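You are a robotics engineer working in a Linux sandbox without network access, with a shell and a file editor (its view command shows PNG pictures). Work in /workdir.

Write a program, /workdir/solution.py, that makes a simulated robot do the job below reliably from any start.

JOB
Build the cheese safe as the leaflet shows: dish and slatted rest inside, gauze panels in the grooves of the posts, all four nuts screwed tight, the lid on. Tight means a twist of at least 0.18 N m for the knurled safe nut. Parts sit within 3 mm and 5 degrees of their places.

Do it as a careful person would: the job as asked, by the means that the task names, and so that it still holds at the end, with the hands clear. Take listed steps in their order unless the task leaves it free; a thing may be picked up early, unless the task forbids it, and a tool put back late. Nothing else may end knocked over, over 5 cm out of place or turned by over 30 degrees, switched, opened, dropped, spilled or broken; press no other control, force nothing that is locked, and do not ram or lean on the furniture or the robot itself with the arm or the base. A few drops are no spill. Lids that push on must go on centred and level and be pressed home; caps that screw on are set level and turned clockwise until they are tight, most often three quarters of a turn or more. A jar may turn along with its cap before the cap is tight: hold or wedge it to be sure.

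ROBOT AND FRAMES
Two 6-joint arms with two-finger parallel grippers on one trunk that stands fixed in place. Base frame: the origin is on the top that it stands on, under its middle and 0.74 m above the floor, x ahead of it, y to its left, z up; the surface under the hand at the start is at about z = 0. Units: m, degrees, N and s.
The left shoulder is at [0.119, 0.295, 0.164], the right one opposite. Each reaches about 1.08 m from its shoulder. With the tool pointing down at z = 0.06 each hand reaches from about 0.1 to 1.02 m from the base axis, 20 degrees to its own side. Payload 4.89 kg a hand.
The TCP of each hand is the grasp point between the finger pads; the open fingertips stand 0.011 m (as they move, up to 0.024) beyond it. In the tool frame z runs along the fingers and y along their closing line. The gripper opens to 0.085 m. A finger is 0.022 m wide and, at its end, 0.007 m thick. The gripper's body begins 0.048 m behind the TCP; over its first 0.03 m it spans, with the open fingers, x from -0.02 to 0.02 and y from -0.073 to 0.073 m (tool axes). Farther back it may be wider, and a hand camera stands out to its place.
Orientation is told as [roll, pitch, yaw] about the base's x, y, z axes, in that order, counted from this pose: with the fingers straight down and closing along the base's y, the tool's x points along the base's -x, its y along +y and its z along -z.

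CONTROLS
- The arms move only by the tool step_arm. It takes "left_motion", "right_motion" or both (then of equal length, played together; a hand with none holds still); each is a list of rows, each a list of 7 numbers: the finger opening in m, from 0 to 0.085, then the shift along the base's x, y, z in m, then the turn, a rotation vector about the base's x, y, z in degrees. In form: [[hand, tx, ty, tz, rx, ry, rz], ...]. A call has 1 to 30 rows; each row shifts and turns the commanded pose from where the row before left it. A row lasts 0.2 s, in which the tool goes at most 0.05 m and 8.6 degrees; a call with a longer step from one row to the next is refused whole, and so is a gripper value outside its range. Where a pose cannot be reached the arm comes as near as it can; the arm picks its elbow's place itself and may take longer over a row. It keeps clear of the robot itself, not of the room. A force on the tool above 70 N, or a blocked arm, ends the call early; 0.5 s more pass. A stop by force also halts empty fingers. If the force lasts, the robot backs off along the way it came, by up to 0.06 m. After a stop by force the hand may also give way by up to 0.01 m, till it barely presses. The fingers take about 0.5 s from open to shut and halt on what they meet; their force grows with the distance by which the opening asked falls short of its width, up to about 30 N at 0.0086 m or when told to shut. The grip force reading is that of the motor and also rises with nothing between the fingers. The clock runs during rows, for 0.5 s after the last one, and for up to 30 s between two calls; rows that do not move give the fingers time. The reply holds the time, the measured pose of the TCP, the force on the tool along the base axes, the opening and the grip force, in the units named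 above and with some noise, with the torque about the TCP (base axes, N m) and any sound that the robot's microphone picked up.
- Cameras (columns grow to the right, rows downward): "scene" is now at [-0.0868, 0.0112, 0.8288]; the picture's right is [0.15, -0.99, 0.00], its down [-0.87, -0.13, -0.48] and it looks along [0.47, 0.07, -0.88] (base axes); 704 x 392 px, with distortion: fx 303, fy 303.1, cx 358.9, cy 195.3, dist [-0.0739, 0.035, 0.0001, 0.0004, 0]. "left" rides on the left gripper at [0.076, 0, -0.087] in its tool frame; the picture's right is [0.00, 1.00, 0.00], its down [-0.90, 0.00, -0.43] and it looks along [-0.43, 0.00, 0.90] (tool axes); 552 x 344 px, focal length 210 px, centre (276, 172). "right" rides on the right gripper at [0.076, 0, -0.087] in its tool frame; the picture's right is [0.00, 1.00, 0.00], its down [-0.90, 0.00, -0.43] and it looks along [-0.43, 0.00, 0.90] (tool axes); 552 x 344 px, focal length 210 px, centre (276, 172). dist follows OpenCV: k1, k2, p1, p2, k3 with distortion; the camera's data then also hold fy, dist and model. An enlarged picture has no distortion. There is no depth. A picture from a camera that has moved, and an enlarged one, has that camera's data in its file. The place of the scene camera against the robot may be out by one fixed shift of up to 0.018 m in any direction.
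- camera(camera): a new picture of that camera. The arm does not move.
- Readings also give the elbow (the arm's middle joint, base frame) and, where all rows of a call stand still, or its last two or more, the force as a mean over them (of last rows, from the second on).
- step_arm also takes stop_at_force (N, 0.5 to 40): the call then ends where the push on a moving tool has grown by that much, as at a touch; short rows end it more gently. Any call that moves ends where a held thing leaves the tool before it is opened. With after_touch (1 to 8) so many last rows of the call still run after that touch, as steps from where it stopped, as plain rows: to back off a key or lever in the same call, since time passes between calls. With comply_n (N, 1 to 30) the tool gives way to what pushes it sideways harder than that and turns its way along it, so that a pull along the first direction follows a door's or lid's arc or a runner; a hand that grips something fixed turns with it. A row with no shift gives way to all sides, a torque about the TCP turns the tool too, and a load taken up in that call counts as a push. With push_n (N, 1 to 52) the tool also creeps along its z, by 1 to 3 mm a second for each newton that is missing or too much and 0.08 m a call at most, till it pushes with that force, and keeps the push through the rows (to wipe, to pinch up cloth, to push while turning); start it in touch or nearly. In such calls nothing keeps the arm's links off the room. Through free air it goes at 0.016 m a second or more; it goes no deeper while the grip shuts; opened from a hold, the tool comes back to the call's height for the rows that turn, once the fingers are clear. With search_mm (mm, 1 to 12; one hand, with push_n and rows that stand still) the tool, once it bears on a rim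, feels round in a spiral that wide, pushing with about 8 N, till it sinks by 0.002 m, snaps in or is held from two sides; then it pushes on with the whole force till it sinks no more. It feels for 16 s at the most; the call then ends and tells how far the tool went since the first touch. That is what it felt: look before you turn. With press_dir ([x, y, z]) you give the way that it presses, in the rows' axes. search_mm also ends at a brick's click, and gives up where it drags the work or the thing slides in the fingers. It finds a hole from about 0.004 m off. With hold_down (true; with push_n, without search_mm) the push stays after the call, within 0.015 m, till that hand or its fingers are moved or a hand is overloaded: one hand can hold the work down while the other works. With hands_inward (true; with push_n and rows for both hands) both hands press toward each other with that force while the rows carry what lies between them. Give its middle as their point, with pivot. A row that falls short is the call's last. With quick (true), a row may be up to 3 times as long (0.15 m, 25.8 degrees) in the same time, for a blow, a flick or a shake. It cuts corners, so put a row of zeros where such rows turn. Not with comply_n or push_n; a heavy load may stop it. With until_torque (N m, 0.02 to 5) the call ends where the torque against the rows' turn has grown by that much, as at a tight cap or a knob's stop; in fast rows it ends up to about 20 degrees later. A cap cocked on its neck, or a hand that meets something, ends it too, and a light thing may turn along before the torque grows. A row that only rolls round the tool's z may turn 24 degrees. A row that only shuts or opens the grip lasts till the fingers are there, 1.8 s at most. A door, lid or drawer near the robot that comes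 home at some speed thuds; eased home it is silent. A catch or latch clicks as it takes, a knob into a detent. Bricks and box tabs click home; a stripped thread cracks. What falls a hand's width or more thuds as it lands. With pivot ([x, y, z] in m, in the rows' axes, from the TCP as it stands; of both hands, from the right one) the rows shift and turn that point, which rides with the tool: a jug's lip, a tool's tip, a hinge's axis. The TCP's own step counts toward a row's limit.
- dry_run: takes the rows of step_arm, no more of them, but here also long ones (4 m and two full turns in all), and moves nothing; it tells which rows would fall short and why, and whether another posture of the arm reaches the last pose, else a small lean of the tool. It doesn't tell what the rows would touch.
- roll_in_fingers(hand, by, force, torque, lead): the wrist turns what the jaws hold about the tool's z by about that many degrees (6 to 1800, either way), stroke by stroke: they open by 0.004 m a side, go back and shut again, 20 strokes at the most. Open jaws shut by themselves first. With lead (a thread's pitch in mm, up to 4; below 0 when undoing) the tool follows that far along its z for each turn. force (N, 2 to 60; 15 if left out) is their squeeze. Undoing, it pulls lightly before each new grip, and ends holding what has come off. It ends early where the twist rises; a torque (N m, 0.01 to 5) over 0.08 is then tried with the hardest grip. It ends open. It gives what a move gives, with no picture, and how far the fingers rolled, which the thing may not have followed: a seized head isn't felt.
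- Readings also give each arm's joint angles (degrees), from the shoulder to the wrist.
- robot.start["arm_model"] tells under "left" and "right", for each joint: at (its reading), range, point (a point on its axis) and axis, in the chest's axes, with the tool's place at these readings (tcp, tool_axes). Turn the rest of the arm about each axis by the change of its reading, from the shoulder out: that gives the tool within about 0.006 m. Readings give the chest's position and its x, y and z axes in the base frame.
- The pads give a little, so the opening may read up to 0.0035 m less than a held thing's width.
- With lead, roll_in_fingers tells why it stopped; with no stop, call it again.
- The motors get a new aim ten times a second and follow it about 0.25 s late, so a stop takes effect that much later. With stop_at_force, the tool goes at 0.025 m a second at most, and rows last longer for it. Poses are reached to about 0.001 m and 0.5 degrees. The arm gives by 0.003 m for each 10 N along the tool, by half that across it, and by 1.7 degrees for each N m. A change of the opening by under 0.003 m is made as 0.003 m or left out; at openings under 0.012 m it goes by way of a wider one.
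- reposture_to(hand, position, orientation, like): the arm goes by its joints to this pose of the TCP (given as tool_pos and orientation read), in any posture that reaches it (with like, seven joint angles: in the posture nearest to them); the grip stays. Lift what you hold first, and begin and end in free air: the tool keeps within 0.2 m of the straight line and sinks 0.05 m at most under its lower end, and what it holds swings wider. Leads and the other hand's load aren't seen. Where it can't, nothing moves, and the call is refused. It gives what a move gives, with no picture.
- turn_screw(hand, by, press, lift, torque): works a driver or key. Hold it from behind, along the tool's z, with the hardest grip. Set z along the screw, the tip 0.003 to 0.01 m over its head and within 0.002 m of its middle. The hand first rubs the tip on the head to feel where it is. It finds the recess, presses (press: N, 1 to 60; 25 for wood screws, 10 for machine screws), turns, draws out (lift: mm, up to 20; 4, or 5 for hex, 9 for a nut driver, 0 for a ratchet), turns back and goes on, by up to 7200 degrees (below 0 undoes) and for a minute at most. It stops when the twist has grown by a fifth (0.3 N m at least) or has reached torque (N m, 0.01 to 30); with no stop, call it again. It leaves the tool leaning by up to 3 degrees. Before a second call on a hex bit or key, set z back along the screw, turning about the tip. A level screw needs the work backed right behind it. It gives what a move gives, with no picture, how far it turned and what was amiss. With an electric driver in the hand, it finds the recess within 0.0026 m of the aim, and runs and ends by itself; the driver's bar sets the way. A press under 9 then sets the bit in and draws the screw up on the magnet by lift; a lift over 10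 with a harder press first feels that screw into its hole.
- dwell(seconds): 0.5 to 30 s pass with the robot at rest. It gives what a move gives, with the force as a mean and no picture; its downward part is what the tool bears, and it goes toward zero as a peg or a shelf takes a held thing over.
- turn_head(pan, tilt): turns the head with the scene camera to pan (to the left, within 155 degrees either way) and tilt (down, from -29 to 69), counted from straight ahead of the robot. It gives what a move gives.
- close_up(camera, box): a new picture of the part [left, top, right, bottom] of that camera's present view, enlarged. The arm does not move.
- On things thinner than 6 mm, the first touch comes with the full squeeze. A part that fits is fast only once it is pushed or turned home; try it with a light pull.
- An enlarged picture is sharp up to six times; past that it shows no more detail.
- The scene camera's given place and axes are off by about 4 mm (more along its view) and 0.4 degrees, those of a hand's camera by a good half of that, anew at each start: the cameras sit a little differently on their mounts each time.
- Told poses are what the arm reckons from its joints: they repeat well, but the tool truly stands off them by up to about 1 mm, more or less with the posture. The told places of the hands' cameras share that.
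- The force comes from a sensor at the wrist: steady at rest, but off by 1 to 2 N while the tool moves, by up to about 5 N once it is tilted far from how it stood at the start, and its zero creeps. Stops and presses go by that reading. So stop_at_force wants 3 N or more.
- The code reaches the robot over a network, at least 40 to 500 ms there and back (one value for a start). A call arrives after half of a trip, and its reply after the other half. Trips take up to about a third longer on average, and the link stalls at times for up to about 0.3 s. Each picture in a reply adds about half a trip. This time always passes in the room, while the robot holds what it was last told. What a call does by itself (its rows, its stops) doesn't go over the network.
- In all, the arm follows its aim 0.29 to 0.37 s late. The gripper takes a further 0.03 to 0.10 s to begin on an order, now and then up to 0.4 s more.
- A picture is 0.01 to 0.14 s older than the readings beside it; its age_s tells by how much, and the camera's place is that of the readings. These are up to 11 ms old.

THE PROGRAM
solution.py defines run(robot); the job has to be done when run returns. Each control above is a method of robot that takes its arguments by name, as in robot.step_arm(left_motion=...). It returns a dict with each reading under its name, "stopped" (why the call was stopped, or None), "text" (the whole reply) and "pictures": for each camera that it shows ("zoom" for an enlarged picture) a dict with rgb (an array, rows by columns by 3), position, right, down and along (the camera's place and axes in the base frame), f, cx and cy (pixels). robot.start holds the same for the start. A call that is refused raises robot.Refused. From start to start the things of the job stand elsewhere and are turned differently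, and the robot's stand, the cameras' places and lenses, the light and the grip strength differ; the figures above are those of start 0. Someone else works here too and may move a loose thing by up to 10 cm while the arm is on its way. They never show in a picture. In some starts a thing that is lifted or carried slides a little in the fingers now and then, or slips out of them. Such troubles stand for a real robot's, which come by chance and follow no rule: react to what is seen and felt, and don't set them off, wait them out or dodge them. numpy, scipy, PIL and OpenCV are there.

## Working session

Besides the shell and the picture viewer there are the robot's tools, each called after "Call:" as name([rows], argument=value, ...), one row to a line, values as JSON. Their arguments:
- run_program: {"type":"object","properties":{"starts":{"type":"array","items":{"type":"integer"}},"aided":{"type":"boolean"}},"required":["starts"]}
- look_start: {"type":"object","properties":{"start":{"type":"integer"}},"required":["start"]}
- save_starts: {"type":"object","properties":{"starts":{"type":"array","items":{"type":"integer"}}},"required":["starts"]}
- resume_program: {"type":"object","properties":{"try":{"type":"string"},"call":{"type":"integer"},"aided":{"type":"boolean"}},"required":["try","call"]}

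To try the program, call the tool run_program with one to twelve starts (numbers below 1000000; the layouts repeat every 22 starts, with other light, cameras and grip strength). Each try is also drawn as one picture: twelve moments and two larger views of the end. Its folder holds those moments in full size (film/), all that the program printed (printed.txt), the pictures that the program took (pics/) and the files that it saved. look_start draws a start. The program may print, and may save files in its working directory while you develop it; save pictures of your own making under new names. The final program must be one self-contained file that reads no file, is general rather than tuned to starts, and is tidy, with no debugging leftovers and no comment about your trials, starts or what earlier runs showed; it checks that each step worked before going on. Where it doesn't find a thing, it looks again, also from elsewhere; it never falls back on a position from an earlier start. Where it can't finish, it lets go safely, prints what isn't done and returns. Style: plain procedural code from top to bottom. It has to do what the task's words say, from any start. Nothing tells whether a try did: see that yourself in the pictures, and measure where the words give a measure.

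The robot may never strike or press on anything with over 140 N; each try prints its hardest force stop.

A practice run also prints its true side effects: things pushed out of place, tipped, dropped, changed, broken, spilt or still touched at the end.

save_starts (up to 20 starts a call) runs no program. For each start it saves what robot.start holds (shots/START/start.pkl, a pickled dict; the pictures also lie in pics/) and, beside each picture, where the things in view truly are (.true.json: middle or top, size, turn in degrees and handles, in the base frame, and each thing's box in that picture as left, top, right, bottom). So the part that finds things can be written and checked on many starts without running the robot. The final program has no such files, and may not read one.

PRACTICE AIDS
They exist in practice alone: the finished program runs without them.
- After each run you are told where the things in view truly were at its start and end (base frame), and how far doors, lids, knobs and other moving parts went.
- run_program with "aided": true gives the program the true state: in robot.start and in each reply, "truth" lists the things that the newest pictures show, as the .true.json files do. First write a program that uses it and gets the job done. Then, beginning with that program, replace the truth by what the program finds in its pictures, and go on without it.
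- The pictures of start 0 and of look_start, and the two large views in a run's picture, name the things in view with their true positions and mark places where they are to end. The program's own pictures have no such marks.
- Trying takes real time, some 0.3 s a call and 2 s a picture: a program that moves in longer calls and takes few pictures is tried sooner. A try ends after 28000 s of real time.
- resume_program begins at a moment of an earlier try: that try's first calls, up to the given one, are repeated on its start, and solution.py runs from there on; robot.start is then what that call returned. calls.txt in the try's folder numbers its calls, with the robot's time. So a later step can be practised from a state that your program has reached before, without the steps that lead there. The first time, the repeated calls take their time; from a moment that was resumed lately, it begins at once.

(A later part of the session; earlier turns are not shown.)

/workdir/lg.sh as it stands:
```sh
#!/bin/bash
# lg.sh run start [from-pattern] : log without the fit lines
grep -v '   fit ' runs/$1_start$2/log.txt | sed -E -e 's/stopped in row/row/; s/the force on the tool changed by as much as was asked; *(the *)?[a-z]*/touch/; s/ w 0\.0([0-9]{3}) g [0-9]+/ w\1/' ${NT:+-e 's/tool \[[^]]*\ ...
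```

```bash
cd /workdir && NT=1 W=150 ./lg.sh 018 127 "CHECKPOINT ready" | grep -E "held|SLI|left the|plan|SHORT" | head -40;  echo; NT=1 W=150 ./lg.sh 015 127 "CHECKPOINT ready" | grep -E "held|SLI|left the|plan" | awk 'NR<14'; grep -h SHORT runs/018*/log.txt | cut -c1-700
```

```text
 111.4 plan dish cost 0.44 [-4.7 0.0 32.1 | 0.0 -15.0 0.0]
 128.9 held dish change [-0.4 0.3 -0.0 | -0.0 -0.0 -0.0] 0.69 wide [-0.5 0.3 0.3 | -0.0 -0.3 -0.0] 0.68
 134.0 held dish change [-0.3 0.1 -0.0 | -0.0 -0.1 0.0] 0.73 wide [-0.4 0.1 0.3 | -0.0 -0.4 0.0] 0.73
 136.3 held dish change [-0.5 0.2 -0.1 | -0.0 -0.1 0.0] 0.72 wide [-0.5 0.2 -0.0 | -0.0 -0.5 0.0] 0.71
 149.3 plan rest cost 0.88 [0.0 0.0 57.3 | 0.0 0.0 0.0]
 168.2 held rest change [0.0 0.1 -0.0 | 0.0 -0.1 -0.1] 0.79 wide [0.2 0.1 -0.2 | 0.0 -0.4 -0.1] 0.73
 177.4 held rest change [0.0 -0.2 -0.1 | 0.0 0.0 -0.2] 0.75 wide [0.1 -0.3 -0.3 | 0.0 -0.0 -0.2] 0.75
 179.7 held rest change [-0.3 -0.1 -0.1 | 0.0 0.0 -0.2] 0.79 wide [-0.3 -0.1 -0.5 | 0.0 -0.2 -0.2] 0.80
 192.5 plan post 4 cost 0.23 [0.0 0.0 116.0 | 0.0 0.0 -90.0]
 210.2 held post 4 change [0.4 0.1 -0.0 | 0.1 0.6 0.0] 0.69 wide [0.9 0.1 -0.9 | 0.1 0.7 0.0] 0.68
 215.5 held post 4 change [0.4 -0.1 0.0 | 0.1 0.4 -0.0] 0.64 wide [0.5 -0.1 -1.1 | 0.1 0.6 -0.0] 0.61
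 218.0 held post 4 change [0.1 -0.2 -0.1 | 0.1 0.5 -0.0] 0.66 wide [-0.0 -0.2 -0.1 | 0.1 0.8 -0.0] 0.63
 251.7 plan post 5 cost 0.40 [0.0 0.0 116.0 | 0.0 0.0 180.0]
 264.4 SHORT clock: 264.4
 268.3 held post 5 change [-0.0 -0.0 -0.1 | 0.1 0.5 0.0] 0.65 wide [-0.9 -0.0 0.4 | 0.1 0.9 0.0] 0.59
 273.2 held post 5 change [0.0 -0.0 -0.1 | 0.1 0.6 -0.0] 0.59 wide [0.1 -0.0 -0.6 | 0.1 0.8 -0.0] 0.53
 275.6 held post 5 change [-0.2 -0.3 -0.1 | 0.1 0.6 -0.0] 0.58 wide [-2.6 -0.3 1.5 | 0.2 3.8 -0.0] 0.34
 295.6 held post 5 change [-0.2 0.3 -0.1 | 0.0 0.7 -0.0] 0.62 wide [-0.1 0.3 -0.6 | 0.1 0.8 -0.0] 0.59
 329.7 plan post 6 cost 0.74 [-4.2 0.0 117.5 | 0.0 -15.0 0.0]
 347.1 SLID post 6 [-1.8 -0.2 1.3 | -0.1 2.4 0.0]
 347.1 held post 6 change [-0.0 -0.0 -0.0 | 0.0 0.0 0.0] 0.58 wide [-0.0 -0.0 -0.0 | 0.0 0.0 0.0] 0.58
 352.4 held post 6 change [0.4 0.0 0.1 | -0.0 -0.2 -0.0] 0.59 wide [1.4 0.0 -0.2 | -0.0 -0.7 -0.0] 0.56
 354.8 held post 6 change [0.9 0.2 0.3 | -0.0 -0.3 -0.0] 0.55 wide [0.6 0.2 1.2 | -0.0 -0.3 -0.0] 0.61
 380.6 plan post 7 cost 0.79 [-4.2 0.0 117.5 | 0.0 -15.0 0.0]
 398.4 SLID post 7 [-1.5 0.0 0.3 | 0.0 2.2 -0.0]
 398.4 held post 7 change [0.0 0.0 0.0 | 0.0 0.0 0.0] 0.59 wide [0.0 0.0 0.0 | 0.0 0.0 0.0] 0.59
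 405.6 held post 7 change [-0.3 -0.1 0.0 | 0.0 -0.1 -0.0] 0.60 wide [-1.1 -0.1 0.9 | 0.0 0.3 -0.0] 0.59
 408.0 held post 7 change [-0.5 0.0 -0.1 | 0.0 -0.1 -0.0] 0.66 wide [-1.2 0.0 0.6 | 0.0 0.2 -0.0] 0.66
 441.6 plan long 0 cost 0.44 [-28.0 0.0 116.4 | 0.0 0.0 0.0]
 461.4 held long 0 change [0.1 -0.3 -0.0 | 0.6 -0.0 0.2] 0.59 wide [0.6 -0.2 -2.9 | 0.6 -0.2 0.2] 0.54
 470.4 held long 0 change [0.0 -0.1 -0.0 | 0.6 -0.0 0.2] 0.72 wide [0.5 -0.1 -2.6 | 0.6 -0.2 0.2] 0.75
 472.8 held long 0 change [0.0 -0.2 -0.0 | 0.5 -0.0 0.1] 0.73 wide [0.6 -0.2 -2.8 | 0.5 0.9 0.2] 0.80
 491.1 held long 0 change [0.1 -0.1 -0.0 | 0.6 -0.1 0.1] 0.75 wide [1.4 -0.2 -1.0 | 0.6 -0.9 0.1] 0.81
 507.8 SLID long 0 [1.1 -0.2 -1.2 | 0.4 -1.0 0.1]
 507.8 held long 0 change [0.0 0.0 -0.0 | 0.0 0.0 0.0] 0.81 wide [0.0 0.0 -0.0 | 0.0 0.0 0.0] 0.81
 524.6 held long 0 change [0.2 -0.2 0.0 | 0.3 0.1 0.0] 0.80 wide [0.7 -0.3 -0.9 | 0.3 -0.0 0.0] 0.68

 111.4 plan dish cost 0.44 [-4.7 0.0 32.1 | 0.0 -15.0 0.0]
 128.8 held dish change [-0.2 0.3 0.2 | -0.0 -0.1 -0.0]
 133.8 held dish change [0.1 -0.1 0.2 | 0.0 -0.2 0.0]
 136.0 held dish change [-0.2 0.0 -0.2 | -0.0 -0.1 -0.0]
 149.4 plan rest cost 0.89 [0.0 0.0 57.3 | 0.0 0.0 0.0]
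 168.2 held rest change [0.2 -0.0 0.0 | -0.0 -0.4 0.2]
 177.6 held rest change [0.0 0.0 4.4 | -0.0 0.2 0.3]
 179.8 held rest change [-0.3 -0.3 -0.1 | 0.0 -0.1 0.0]
 193.2 plan post 4 cost 0.23 [0.0 0.0 116.0 | 0.0 0.0 -90.0]
 210.1 STOP row 9 (left hand): the held thing left the tool; the commanded pose is now the  F [-0.2, 0.2, -0.9] T [-0.01, -0.02, -0.01] w000
 210.1 SLIP? post 4
 211.4 plan post 4 cost 0.24 [0.0 0.0 116.0 | 0.0 0.0 -90.0]
 223.6 held post 4 change [-0.1 -0.4 0.4 | -0.3 0.9 0.0]
 257.9 SHORT clock: 257.9
 264.4 SHORT clock: 264.4
```

View /workdir/runs/018_start122/film.png

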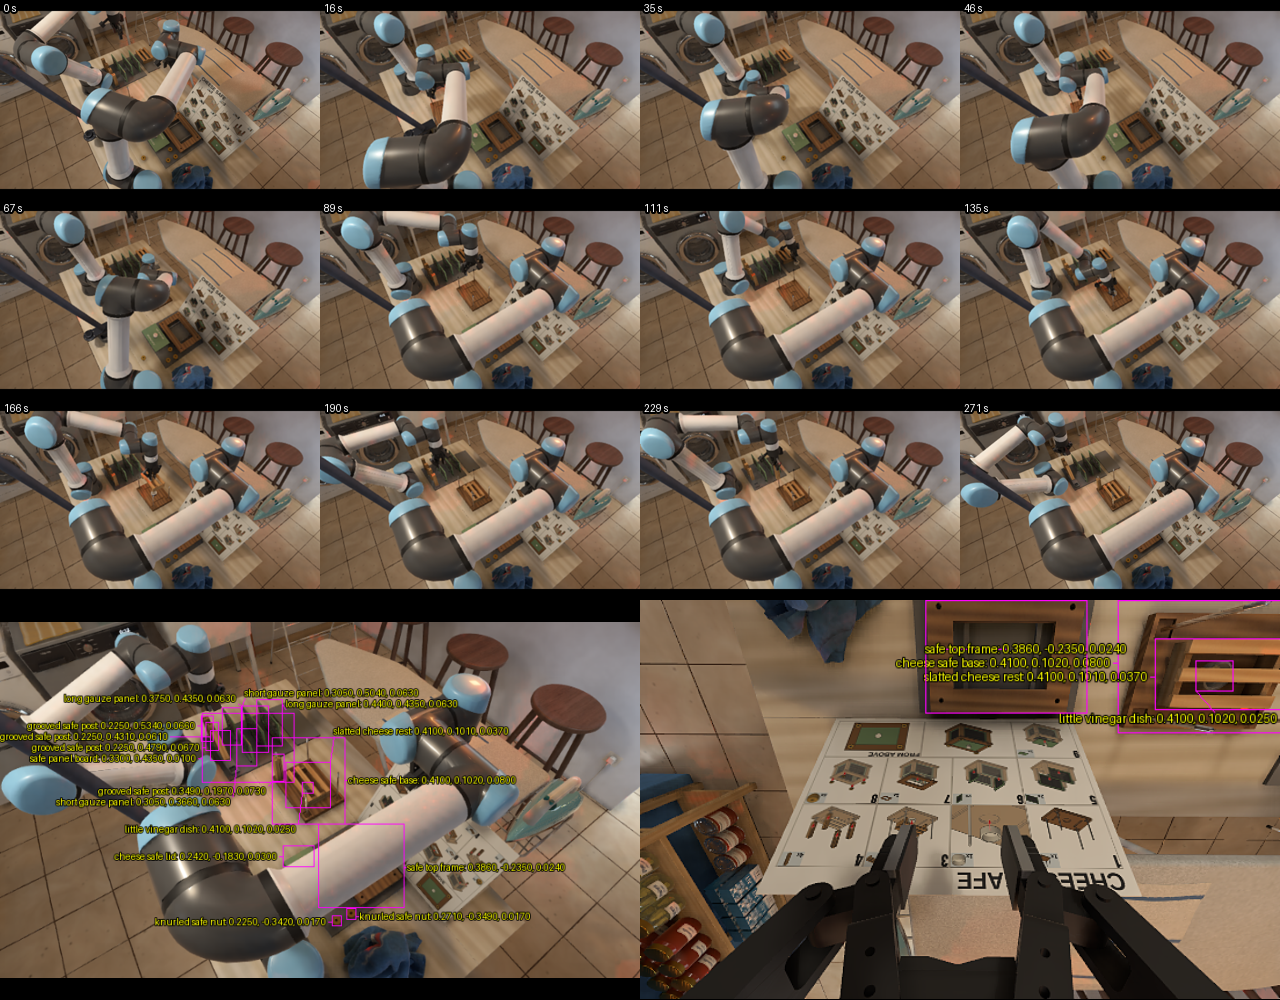

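```bash
cd /workdir && ls && cat build.sh && wc -l src/*.py exp/*.py
```

```text
__pycache__
build.sh
core.py
core0.py
dev.py
ed.py
exp
lg.sh
lib0.py
mont.py
pics
runs
shots
solution.py
src
start0
t1.py
t2.py
t3.py
t4.py
t5.py
t6.py
t7.py
t8.py
t9.py
t_col.py
tab.py
v
#!/bin/bash
# usage: build.sh [experiment file]; with CP=path/to/cp.pkl the state is embedded as BLOB. Without arguments: final file.
cat src/[a-y]_*.py > core0.py
cat core0.py exp/devlog.py | sed 's/^LOG = open("log.txt", "w")/import sys; LOG = sys.stdout/' > core.py
if [ -n "$1" ]; then
  cat core0.py exp/devlog.py "$@" > solution.py
  if [ -n "$CP" ]; then python3 -c "
import sys,base64,zlib
print('BLOB = %r' % base64.b64encode(zlib.compress(open('$CP','rb').read())))" >> solution.py; fi
else cat core0.py src/z_run.py | grep -v -E '^\s*(log|checkpoint)\(|# dev$' > solution.py; fi
python3 -m py_compile solution.py
   93 src/a_head.py
  165 src/b_shapes.py
  275 src/c_arm.py
  347 src/d_see.py
  198 src/e_find.py
  244 src/f_hand.py
  127 src/g_steps.py
   34 exp/devlog.py
   21 exp/fine.py
   25 exp/p1.py
   21 exp/s1.py
   20 exp/survey0.py
   21 exp/survey1.py
 1591 total
```

```bash
cd /workdir && cat src/a_head.py src/b_shapes.py src/c_arm.py
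```

```text
"""Builds the cheese safe: dish, rest, posts, panels, top frame, nuts and lid, in the leaflet's order.

Every part is found and measured with the hand cameras by fitting its known edges to the pictures.
Poses are 4 x 4 matrices in the base frame; lengths are in metres and angles in degrees.
"""
import cv2
import numpy as np
from scipy.spatial.transform import Rotation

HANDS = ("left", "right")
OTHER = {"left": "right", "right": "left"}
SIDE = {"left": 1.0, "right": -1.0}
X, Y, Z = np.eye(3)
DOWN = np.diag([-1.0, 1.0, -1.0])
OPEN = 0.085

# The state of the job: the robot, its last readings, and the things as they were last seen.
now = {}
things = {}


class Trouble(Exception):
    """A step could not be done."""


# ---------------------------------------------------------------- poses

def unit(v):
    v = np.asarray(v, float)
    return v / np.maximum(np.linalg.norm(v, axis=-1, keepdims=True), 1e-12)


def turn(vector):
    return Rotation.from_rotvec(np.asarray(vector, float), degrees=True).as_matrix()


def turn_vector(R):
    return Rotation.from_matrix(R).as_rotvec(degrees=True)


def pose(position=(0, 0, 0), R=None, yaw=0.0):
    T = np.eye(4)
    T[:3, :3] = turn(yaw * Z) if R is None else R
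    T[:3, 3] = position
    return T


def inverse(T):
    return pose(-T[:3, :3].T @ T[:3, 3], T[:3, :3].T)


def apply(T, points):
    return np.asarray(points, float) @ T[:3, :3].T + T[:3, 3]


def shifted(T, by):
    return pose(T[:3, 3] + by, T[:3, :3])


def raised(T, by):
    return shifted(T, by * Z)


def wrap(angle, period=360.0):
    return (angle + period / 2) % period - period / 2


def yaw_of(T):
    return np.degrees(np.arctan2(T[1, 0], T[0, 0]))


def tilt_of(T):
    return np.degrees(np.arccos(np.clip(T[2, 2], -1, 1)))


def swing(a, b):
    """The shortest turn that takes the direction a to b."""
    axis = np.cross(a, b)
    if np.linalg.norm(axis) < 1e-9:
        axis = np.cross(a, Y if abs(a[1]) < 0.9 else X)
    return turn(unit(axis) * np.degrees(np.arctan2(np.linalg.norm(np.cross(a, b)), np.dot(a, b))))


def pointing(yaw, lean=0.0):
    """Tool axes for fingers down; a positive lean moves the wrist away from the camera's side."""
    return turn(yaw * Z) @ turn(lean * Y) @ DOWN


def apart(A, B):
    """The distance and the angle between two poses."""
    return np.linalg.norm(A[:3, 3] - B[:3, 3]), np.linalg.norm(turn_vector(A[:3, :3] @ B[:3, :3].T))


# ---------------------------------------------------------------- the parts of the kit
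# A part's origin is the middle of its underside. Its solids are boxes and upright cylinders; its
# edges are what the cameras fit: straight lines, level rings, and the outlines of round barrels.

BASE_TOP, SEAT, ROD_TOP = 0.020, 0.015, 0.159
CORNERS = [(0.095, 0.062), (-0.095, 0.062), (-0.095, -0.062), (0.095, -0.062)]
POST_H, PANEL_H, FRAME_H, NUT_H, DISH_H, REST_H = 0.116, 0.109, 0.012, 0.017, 0.019, 0.044
LID_PLUG, TRAY_TOP = 0.009, 0.008


def box(x, y, hx, hy, z0, z1):
    return [x, y, (z0 + z1) / 2, hx, hy, (z1 - z0) / 2, 0]


def cylinder(x, y, radius, z0, z1):
    return [x, y, (z0 + z1) / 2, radius, radius, (z1 - z0) / 2, 1]


def outline(points):
    return [(points[i - 1], points[i]) for i in range(len(points))]


def rectangle(x, y, hx, hy, z):
    return outline([(x + a * hx, y + b * hy, z) for a, b in ((1, 1), (-1, 1), (-1, -1), (1, -1))])


def box_edges(x, y, hx, hy, z0, z1):
    uprights = [((x + a * hx, y + b * hy, z0), (x + a * hx, y + b * hy, z1)) for a in (-1, 1) for b in (-1, 1)]
    return rectangle(x, y, hx, hy, z0) + rectangle(x, y, hx, hy, z1) + uprights


def skin(solids, count=160):
    """Points scattered over the faces of these solids."""
    chance = np.random.default_rng(0)
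    solids = np.array(solids, float)
    areas = solids[:, [4, 3, 3]] * solids[:, [5, 5, 4]] * (1, 1, 3)
    which, axis = np.divmod(chance.choice(areas.size, count, p=areas.ravel() / areas.sum()), 3)
    local = chance.uniform(-0.8, 0.8, (count, 3))
    local[np.arange(count), axis] = chance.choice((-1, 1), count)
    is_round = solids[which, 6] > 0
    local[is_round, :2] = unit(local[is_round, :2]) * np.where(axis[is_round] == 2, 0.65, 1.0)[:, None]
    return solids[which, :3] + local * solids[which, 3:6]


def shape(solids, lines=(), rings=(), barrels=(), spacing=0.003, colour=None, painted=None):
    points, tangents = [np.zeros((0, 3))], [np.zeros((0, 3))]
    for a, b in lines:
        a, b = np.array(a), np.array(b)
        length = np.linalg.norm(b - a)
        count = int(np.clip(length / spacing, 3, 24))
        margin = min(0.0015 / length, 0.3)
        points.append(a + np.linspace(margin, 1 - margin, count)[:, None] * (b - a))
        tangents.append(np.tile(unit(b - a), (count, 1)))
    for x, y, radius, z in rings:
        a = np.linspace(0, 2 * np.pi, int(np.clip(2 * np.pi * radius / spacing, 16, 48)), endpoint=False)
        points.append(np.c_[x + radius * np.cos(a), y + radius * np.sin(a), 0 * a + z])
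        tangents.append(np.c_[-np.sin(a), np.cos(a), 0 * a])
    return {"solids": np.array(solids, float), "points": np.vstack(points), "tangents": np.vstack(tangents),
            "barrels": list(barrels), "colour": colour, "faces": skin(painted or solids)}


def merged(parts):
    """One shape of several parts that stand square to each other; the first of them gives its colour."""
    solids, points, tangents, barrels, faces = [], [], [], [], []
    for kind, T in parts:
        model = SHAPES[kind]
        sizes = model["solids"][:, [4, 3, 5, 6] if abs(T[0, 1]) > 0.7 else [3, 4, 5, 6]]
        solids.append(np.c_[apply(T, model["solids"][:, :3]), sizes])
        points.append(apply(T, model["points"]))
        tangents.append(model["tangents"] @ T[:3, :3].T)
        barrels += [(x + T[0, 3], y + T[1, 3], r, z0 + T[2, 3], z1 + T[2, 3]) for x, y, r, z0, z1 in model["barrels"]]
        if model["colour"] == SHAPES[parts[0][0]]["colour"]:
            faces.append(apply(T, model["faces"]))
    return {"solids": np.vstack(solids), "points": np.vstack(points), "tangents": np.vstack(tangents),
            "barrels": barrels, "colour": SHAPES[parts[0][0]]["colour"], "faces": np.vstack(faces)}


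def base_shape():
    lines = rectangle(0, 0, 0.1148, 0.0818, BASE_TOP - 0.0003)
    for x, y in CORNERS:
        lines += rectangle(x, y, 0.0126, 0.0126, BASE_TOP)
    for x in (-0.068, 0.068):
        lines += rectangle(x, 0, 0.0055, 0.0446, BASE_TOP)
    rods = [cylinder(x, y, 0.003, SEAT, ROD_TOP) for x, y in CORNERS]
    plate = [box(0, 0, 0.115, 0.082, 0, BASE_TOP)]
    return shape(plate + rods, lines, [(0, 0, 0.0216, BASE_TOP)], [(x, y, 0.003, 0.10, 0.153) for x, y in CORNERS],
                 spacing=0.004, colour="wood", painted=plate)


def dish_shape():
    rim = [cylinder(0.0196 * np.cos(a), 0.0196 * np.sin(a), 0.0008, DISH_H - 0.0005, DISH_H) for a in np.arange(24) * np.pi / 12]
    return shape([cylinder(0, 0, 0.021, 0, DISH_H)], rings=[(0, 0, 0.0208, DISH_H), (0, 0, 0.0183, DISH_H), (0, 0, 0.0205, 0.001)],
                 barrels=[(0, 0, 0.021, 0.003, 0.016)], spacing=0.002, colour="white", painted=rim)


def rest_shape():
    solids, lines = [], []
    for y in (0, -0.036, 0.036):
        solids.append(box(0, y, 0.078, 0.009, 0.036, REST_H))
        lines += box_edges(0, y, 0.0778, 0.0089, 0.0362, REST_H - 0.0002)
    for x in (-0.068, 0.068):
        solids.append(box(x, 0, 0.005, 0.044, 0, 0.036))
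        lines += box_edges(x, 0, 0.0049, 0.0438, 0.0002, 0.0358)
    return shape(solids, lines, spacing=0.004, colour="wood")


def post_shape():
    """The grooves face along +x and +y."""
    w, g, d = 0.0118, 0.0035, 0.007
    plan = [(-w, -w), (w, -w), (w, -g), (d, -g), (d, g), (w, g), (w, w), (g, w), (g, d), (-g, d), (-g, w), (-w, w)]
    lines = outline([(x, y, POST_H - 0.0003) for x, y in plan])
    lines += [(a, b) for a, b in outline([(x, y, 0.0003) for x, y in plan]) if w in np.abs(np.add(a, b) / 2)]
    lines += [((x, y, 0.002), (x, y, POST_H - 0.002)) for x, y in plan if w in (abs(x), abs(y))]
    return shape([box(0, 0, 0.012, 0.012, 0, POST_H)], lines, [(0, 0, 0.0036, POST_H)], spacing=0.0015, colour="wood")


def panel_shape(length):
    h, stile, rail = length / 2, 0.016, 0.014
    lines = box_edges(0, 0, h - 0.0002, 0.0028, 0.0002, PANEL_H - 0.0002)
    for y in (-0.003, 0.003):
        lines += outline([(h - stile, y, rail), (stile - h, y, rail), (stile - h, y, PANEL_H - rail), (h - stile, y, PANEL_H - rail)])
    bars = [box(s * (h - stile / 2), 0, stile / 2, 0.003, 0, PANEL_H) for s in (-1, 1)]
    bars += [box(0, 0, h, 0.003, z, z + rail) for z in (0, PANEL_H - rail)]
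    return shape([box(0, 0, h, 0.003, 0, PANEL_H)], lines, colour="green", painted=bars)


def frame_shape():
    solids = [box(0, y, 0.113, 0.0175, 0, FRAME_H) for y in (-0.0625, 0.0625)]
    solids += [box(x, 0, 0.019, 0.045, 0, FRAME_H) for x in (-0.094, 0.094)]
    lines = box_edges(0, 0, 0.1128, 0.0798, 0.0002, FRAME_H - 0.0002) + box_edges(0, 0, 0.075, 0.045, 0, FRAME_H)
    return shape(solids, lines, [(x, y, 0.0036, FRAME_H) for x, y in CORNERS], spacing=0.004, colour="wood")


def nut_shape():
    rings = [(0.0124, NUT_H), (0.0131, 0.0158), (0.0131, 0.0052), (0.0097, 0), (0.0043, NUT_H), (0.0043, 0)]
    return shape([cylinder(0, 0, 0.0132, 0.005, NUT_H), cylinder(0, 0, 0.0097, 0, 0.005)], rings=[(0, 0, *ring) for ring in rings],
                 barrels=[(0, 0, 0.0133, 0.006, 0.015), (0, 0, 0.0097, 0.001, 0.004)], spacing=0.0015, colour="brass")


def lid_shape():
    plate, plug = box(0, 0, 0.081, 0.051, LID_PLUG, 0.014), box(0, 0, 0.074, 0.044, 0, LID_PLUG)
    knob = [cylinder(0, 0, 0.013, 0.028, 0.044), cylinder(0, 0, 0.008, 0.014, 0.028)]
    return shape([plate, plug] + knob, box_edges(0, 0, 0.0808, 0.0508, LID_PLUG + 0.0002, 0.0138), [(0, 0, 0.011, 0.014)],
                 [(0, 0, 0.013, 0.030, 0.040)], spacing=0.004, colour="green", painted=[plate])


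SHAPES = {
    "base": base_shape(), "dish": dish_shape(), "rest": rest_shape(), "post": post_shape(), "long": panel_shape(0.175),
    "short": panel_shape(0.109), "frame": frame_shape(), "nut": nut_shape(), "lid": lid_shape(),
    "tray": shape([box(0, 0, 0.14, 0.135, 0, TRAY_TOP)]),
    "leaflet": shape([box(0.025 * k, 0, 0.0125, 0.22, 0, 0.036 * (k + 1)) for k in range(8)]),
    "beyond": shape([box(0.25, 0, 0.25, 0.6, -0.1, 0.155)]),
    "mast": shape([cylinder(0, 0, 0.075, 0, 0.9)]),
}

# How the panels and posts stand in their rack.
RACK = [("long", pose((x, 0, TRAY_TOP), yaw=90)) for x in (0.045, 0.11)]
RACK += [("short", pose((-0.025, y, TRAY_TOP), yaw=90)) for y in (-0.069, 0.069)]
RACK += [("post", pose((-0.105, y, TRAY_TOP), yaw=90)) for y in (-0.099, -0.033, 0.033, 0.099)]
SHAPES["rack"] = merged(RACK)


def note(name, kind, T):
    things[name] = {"kind": kind, "pose": T}

# ---------------------------------------------------------------- the arms' shape and clearance

WRIST, OFFSET, UPPER, FORE, SHOULDER_Z = 0.2423, 0.134, 0.425, 0.392, 0.164
ROLL_LIMIT, MARGIN = 171.0, 0.016


def tip_reach(width):
    """How far the fingertips stand beyond the TCP at this opening."""
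    return 0.0244 - 0.0572 * (1 - np.sqrt(1 - (width / 0.1144 - 0.087) ** 2))


def posture(hand, T):
    """Where the arm's joints stand for this tool pose, or None when it is out of reach."""
    side, foot = SIDE[hand], now["foot"][hand]
    wrist = T[:3, 3] - WRIST * T[:3, 2]
    span = np.hypot(*(wrist - foot)[:2])
    if span < OFFSET + 0.012:
        return None
    pan = np.arctan2(wrist[1] - foot[1], wrist[0] - foot[0]) + side * np.arcsin(OFFSET / span)
    out, across = np.array([np.cos(pan), np.sin(pan), 0]), np.array([-np.sin(pan), np.cos(pan), 0])
    link = np.cross(T[:3, 2], across)
    if np.linalg.norm(link) < 0.3:
        return None
    link = unit(link)
    heel = wrist - 0.1 * link
    r, h = (heel - foot) @ out, heel[2] - SHOULDER_Z
    reach = np.hypot(r, h)
    if not 0.15 < reach < 0.80:
        return None
    lift = np.arctan2(h, r) + np.arccos((UPPER ** 2 + reach ** 2 - FORE ** 2) / (2 * UPPER * reach))
    if not -15 < np.degrees(lift) < 170:
        return None
    shoulder = foot + SHOULDER_Z * Z
    return {"pan": np.degrees(pan), "inward": -side * across, "shoulder": shoulder, "wrist": wrist, "heel": heel,
            "elbow": shoulder + UPPER * (np.cos(lift) * out + np.sin(lift) * Z),
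            "roll": np.degrees(np.arctan2(-link @ T[:3, 1], -link @ T[:3, 0]))}


def beads(a, b, radius, count):
    """Spheres in a row, each as x, y, z and radius."""
    return np.c_[np.linspace(a, b, count), np.full(count, radius)]


def hand_spheres(width):
    tip, w = tip_reach(width), width / 2
    spheres = [beads((0, 0, -0.24), (0, 0, -0.12), 0.041, 6), beads((0, -0.02, -0.085), (0, 0.02, -0.085), 0.026, 3),
               beads((0, -0.008, -0.066), (0, 0.008, -0.066), 0.02, 2), beads((-0.045, 0, -0.103), (0.08, 0, -0.1), 0.021, 6)]
    for s in (-1, 1):
        for x in (-0.0075, 0, 0.0075):
            spheres.append(beads((x, s * (w + 0.0035), tip - 0.0035), (x, s * (w + 0.0035), tip - 0.009), 0.0037, 2))
        for x in (-0.005, 0.005):
            spheres.append(beads((x, s * (w + 0.0063), tip - 0.012), (x, s * (w + 0.0063), tip - 0.04), 0.0068, 5))
            spheres.append(beads((x, s * (w + 0.018), tip - 0.052), (x, s * (0.054 + 0.1 * w), -0.058 - 0.5 * w), 0.013, 4))
    return np.vstack(spheres)


def moved(T, spheres):
    return np.c_[apply(T, spheres[:, :3]), spheres[:, 3]]


def arm_spheres(p):
    """The shoulder with the upper arm, and the rest of the arm up to the wrist."""
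    s, e, n = p["shoulder"], p["elbow"], p["inward"]
    upper = [beads(s, s + 0.155 * n, 0.062, 7), beads(s + 0.138 * n, e + 0.138 * n, 0.052, 12),
             beads(s - 0.12 * Z, s - 0.04 * Z, 0.072, 3)]
    lower = [beads(e + 0.15 * n, e, 0.062, 4), beads(e, p["heel"] - 0.127 * n, 0.043, 12),
             beads(p["heel"] - 0.15 * n, p["heel"], 0.044, 5), beads(p["heel"], p["wrist"], 0.046, 4)]
    return np.vstack(upper), np.vstack(lower)


def part_spheres(kind):
    """Spheres that fill a part's solids."""
    spheres = []
    for solid in SHAPES[kind]["solids"]:
        radius = min(solid[3:6].min(), 0.012)
        half = solid[3:6] - radius
        axes = [np.linspace(-h, h, int(np.ceil(2 * h / 0.016)) + 1) for h in half]
        grid = np.stack(np.meshgrid(*axes), -1).reshape(-1, 3)
        if solid[6]:
            grid = grid[np.hypot(grid[:, 0], grid[:, 1]) < half[0] + 1e-6]
        spheres.append(np.c_[grid + solid[:3], np.full(len(grid), radius)])
    return np.vstack(spheres)


def sphere_gap(a, b):
    return (np.linalg.norm(a[:, None, :3] - b[None, :, :3], axis=2) - a[:, 3:] - b[:, 3]).min()


def placed(solids, T):
    """Solids at a pose: their axes, middles, half sizes, and which of them are round."""
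    return np.tile(T[:3, :3], (len(solids), 1, 1)), apply(T, solids[:, :3]), solids[:, 3:6], solids[:, 6] > 0


def solids_of(names):
    each = [placed(SHAPES[things[name]["kind"]]["solids"], things[name]["pose"]) for name in names]
    return [np.concatenate(column) for column in zip(placed(np.zeros((0, 7)), np.eye(4)), *each)]


def solid_gap(spheres, solids):
    axes, middle, half, is_round = solids
    if not len(middle):
        return 1.0
    local = np.abs((spheres[None, :, :3] - middle[:, None]) @ axes)
    local[is_round, :, 0] = np.hypot(local[is_round, :, 0], local[is_round, :, 1])
    local[is_round, :, 1] = -1
    out = local - half[:, None]
    return (np.linalg.norm(np.maximum(out, 0), axis=2) + np.minimum(out.max(2), 0) - spheres[:, 3]).min()


def clearance(hand, poses, width=None, ignore=(), load=True):
    """The least gap between the arm, with what it holds, and everything else, over these poses."""
    held = now["held"][hand]
    solids = solids_of([n for n in things if n not in ignore and n not in [h and h["name"] for h in now["held"].values()]])
    mine = hand_spheres(now["width"][hand] if width is None else width)
    cargo = moved(held["pose"], part_spheres(things[held["name"]]["kind"])) if held and load else np.zeros((0, 4))
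    other = OTHER[hand]
    others = moved(tool(other), hand_spheres(OPEN))
    if posture(other, tool(other)):
        others = np.vstack([others, *arm_spheres(posture(other, tool(other)))])
    least = 1.0
    for T in poses:
        p = posture(hand, T)
        if p is None or abs(p["roll"]) > ROLL_LIMIT:
            return -1.0
        upper, lower = arm_spheres(p)
        end = moved(T, np.vstack([mine, cargo]))
        everything = np.vstack([upper[:-3], lower, end])
        least = min(least, solid_gap(everything, solids), sphere_gap(end, upper) - 0.005,
                    sphere_gap(everything, others) - 0.02)
        if least < -0.02:
            break
    return least


# ---------------------------------------------------------------- moving

def take_in(reply):
    if "left_tool_pos" in reply:
        now["reply"] = reply
        for hand, held in now["held"].items():
            if held:
                things[held["name"]]["pose"] = tool(hand) @ held["pose"]
    return reply


def tool(hand):
    reply = now["reply"]
    R = Rotation.from_euler("xyz", reply[hand + "_orientation"], degrees=True).as_matrix()
    return pose(reply[hand + "_tool_pos"], R @ DOWN)


def opening(hand):
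    return now["reply"][hand + "_grip_width"]


def force(hand):
    return np.array(now["reply"][hand + "_force"])


def send(hand, poses, still=2, **options):
    """Plays the poses as rows, from where the tool stands. Returns False when the call was stopped."""
    rows, last = [], tool(hand)
    for T in poses:
        rows.append([now["grip"][hand], *(T[:3, 3] - last[:3, 3]), *turn_vector(T[:3, :3] @ last[:3, :3].T)])
        last = T
    rows += [[now["grip"][hand], 0, 0, 0, 0, 0, 0]] * still
    for first in range(0, len(rows), 30):
        motion = [[float(v) for v in row] for row in rows[first:first + 30]]
        if take_in(now["robot"].step_arm(**{hand + "_motion": motion}, **options))["stopped"]:
            log("STOP", now["reply"]["stopped"][:90], state(hand))
            return False
    return True


def paced(curve, step, angle, ease=True):
    """Poses along a curve on 0 to 1, at most this far apart, with a soft start and end."""
    marks = np.linspace(0, 1, 13)
    probes = [curve(t) for t in marks]
    cost = [max(d / step, a / angle, 1e-9) for d, a in (apart(A, B) for A, B in zip(probes, probes[1:]))]
    total = np.r_[0, np.cumsum(cost)]
    count = int(np.ceil(total[-1]))
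    weights = [0.5] + [1.0] * (count - 1) + [0.5] if ease and total[-1] > 0.5 else [1.0] * count
    return [curve(t) for t in np.interp(np.cumsum(weights) / sum(weights) * total[-1], total, marks)]


def line(A, B, step=0.04, angle=7.5, ease=True):
    spin = turn_vector(B[:3, :3] @ A[:3, :3].T)
    return paced(lambda t: pose(A[:3, 3] + t * (B[:3, 3] - A[:3, 3]), turn(t * spin) @ A[:3, :3]), step, angle, ease)


def arc(hand, A, B):
    """The way from A to B round the arm's foot, turning the hand the way that its last joint allows."""
    foot, ends = now["foot"][hand], []
    for T in (A, B):
        p = posture(hand, T)
        if p is None:
            return None
        upright = swing(T[:3, 2], -Z) @ T[:3, :3] @ DOWN
        guess = p["pan"] + p["roll"]
        yaw = guess + wrap(yaw_of(upright) - guess)
        x, y, _ = p["wrist"] - foot
        ends.append(np.r_[np.hypot(x, y), np.arctan2(y, x), T[2, 3], yaw, turn_vector(turn(-yaw * Z) @ T[:3, :3] @ DOWN)])

    def curve(t):
        v = ends[0] + t * (ends[1] - ends[0])
        R = turn(v[3] * Z) @ turn(v[4:]) @ DOWN
        place = foot + v[0] * np.array([np.cos(v[1]), np.sin(v[1]), 0]) + WRIST * R[:, 2]
        return pose((place[0], place[1], v[2]), R)
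    return paced(curve, 0.045, 8.2)


def shortfall(hand, way, ends, enough=1.0):
    """By how much a way misses its margin; near a cramped end the margin is no wider than the room there."""
    worst = 0.0
    halves = [pose((P[:3, 3] + Q[:3, 3]) / 2, turn(turn_vector(Q[:3, :3] @ P[:3, :3].T) / 2) @ P[:3, :3]) for P, Q in zip(way, way[1:])]
    for T in way[::-1] + halves:
        margin = min([MARGIN] + [room - 0.002 + 0.25 * np.hypot(*(T - end)[:2, 3]) for end, room in ends])
        worst = max(worst, margin - clearance(hand, [T]))
        if worst > enough:
            break
    return worst


def route(hand, goal, start=None):
    """The lowest clear way to the goal: up, across and down. None when there is none."""
    start = tool(hand) if start is None else start
    ends = [(T, clearance(hand, [T])) for T in (start, goal)]
    if ends[1][1] < 0:
        return None
    low = min(start[2, 3], goal[2, 3])
    heights = [(start[2, 3], goal[2, 3])] + [(max(z, start[2, 3]), max(z, goal[2, 3])) for z in np.arange(low + 0.04, 0.5, 0.04)]
    best = (0.006, None)
    for za, zb in heights:
        A, B = raised(start, za - start[2, 3]), raised(goal, zb - goal[2, 3])
        across = arc(hand, A, B)
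        if across is not None:
            way = (line(start, A) if za > start[2, 3] else []) + across + (line(B, goal) if zb > goal[2, 3] else [])
            best = min(best, (shortfall(hand, [start] + way, ends, best[0]), way), key=lambda b: b[0])
            if best[0] <= 0:
                break
    return best[1]


def travel(hand, goal, way=None):
    way = way or route(hand, goal)
    if way is None:
        raise Trouble("the %s arm has no clear way" % hand)
    arrived = send(hand, way)
    distance, angle = apart(tool(hand), goal)
    if not arrived or distance > 0.006 or angle > 2.5:
        raise Trouble("the %s arm did not arrive" % hand)


def creep(hand, goal, step=0.001, limit=4.0):
    """Moves in a straight line. Returns False where the tool touched something on the way."""
    return send(hand, line(tool(hand), goal, step, 1.0, ease=False), stop_at_force=limit)


def set_grip(hand, width):
    now["grip"][hand] = float(np.clip(width, 0, OPEN))
    send(hand, [], still=1)
    now["width"][hand] = opening(hand)


def begin(robot):
    things.clear()
    SHAPES["safe"] = SHAPES["base"]
    now.clear()
    now.update(robot=robot, reply=robot.start, held=dict.fromkeys(HANDS), grip=dict.fromkeys(HANDS, OPEN),
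               width=dict.fromkeys(HANDS, OPEN), mount={hand: np.eye(4) for hand in HANDS}, built={})
    chest = np.array(robot.start["chest position"]) * (1, 1, 0)
    now["foot"] = {hand: chest + robot.start["arm_model"][hand]["point"][0] for hand in HANDS}
    note("mast", "mast", pose(chest - 0.02 * X))
```

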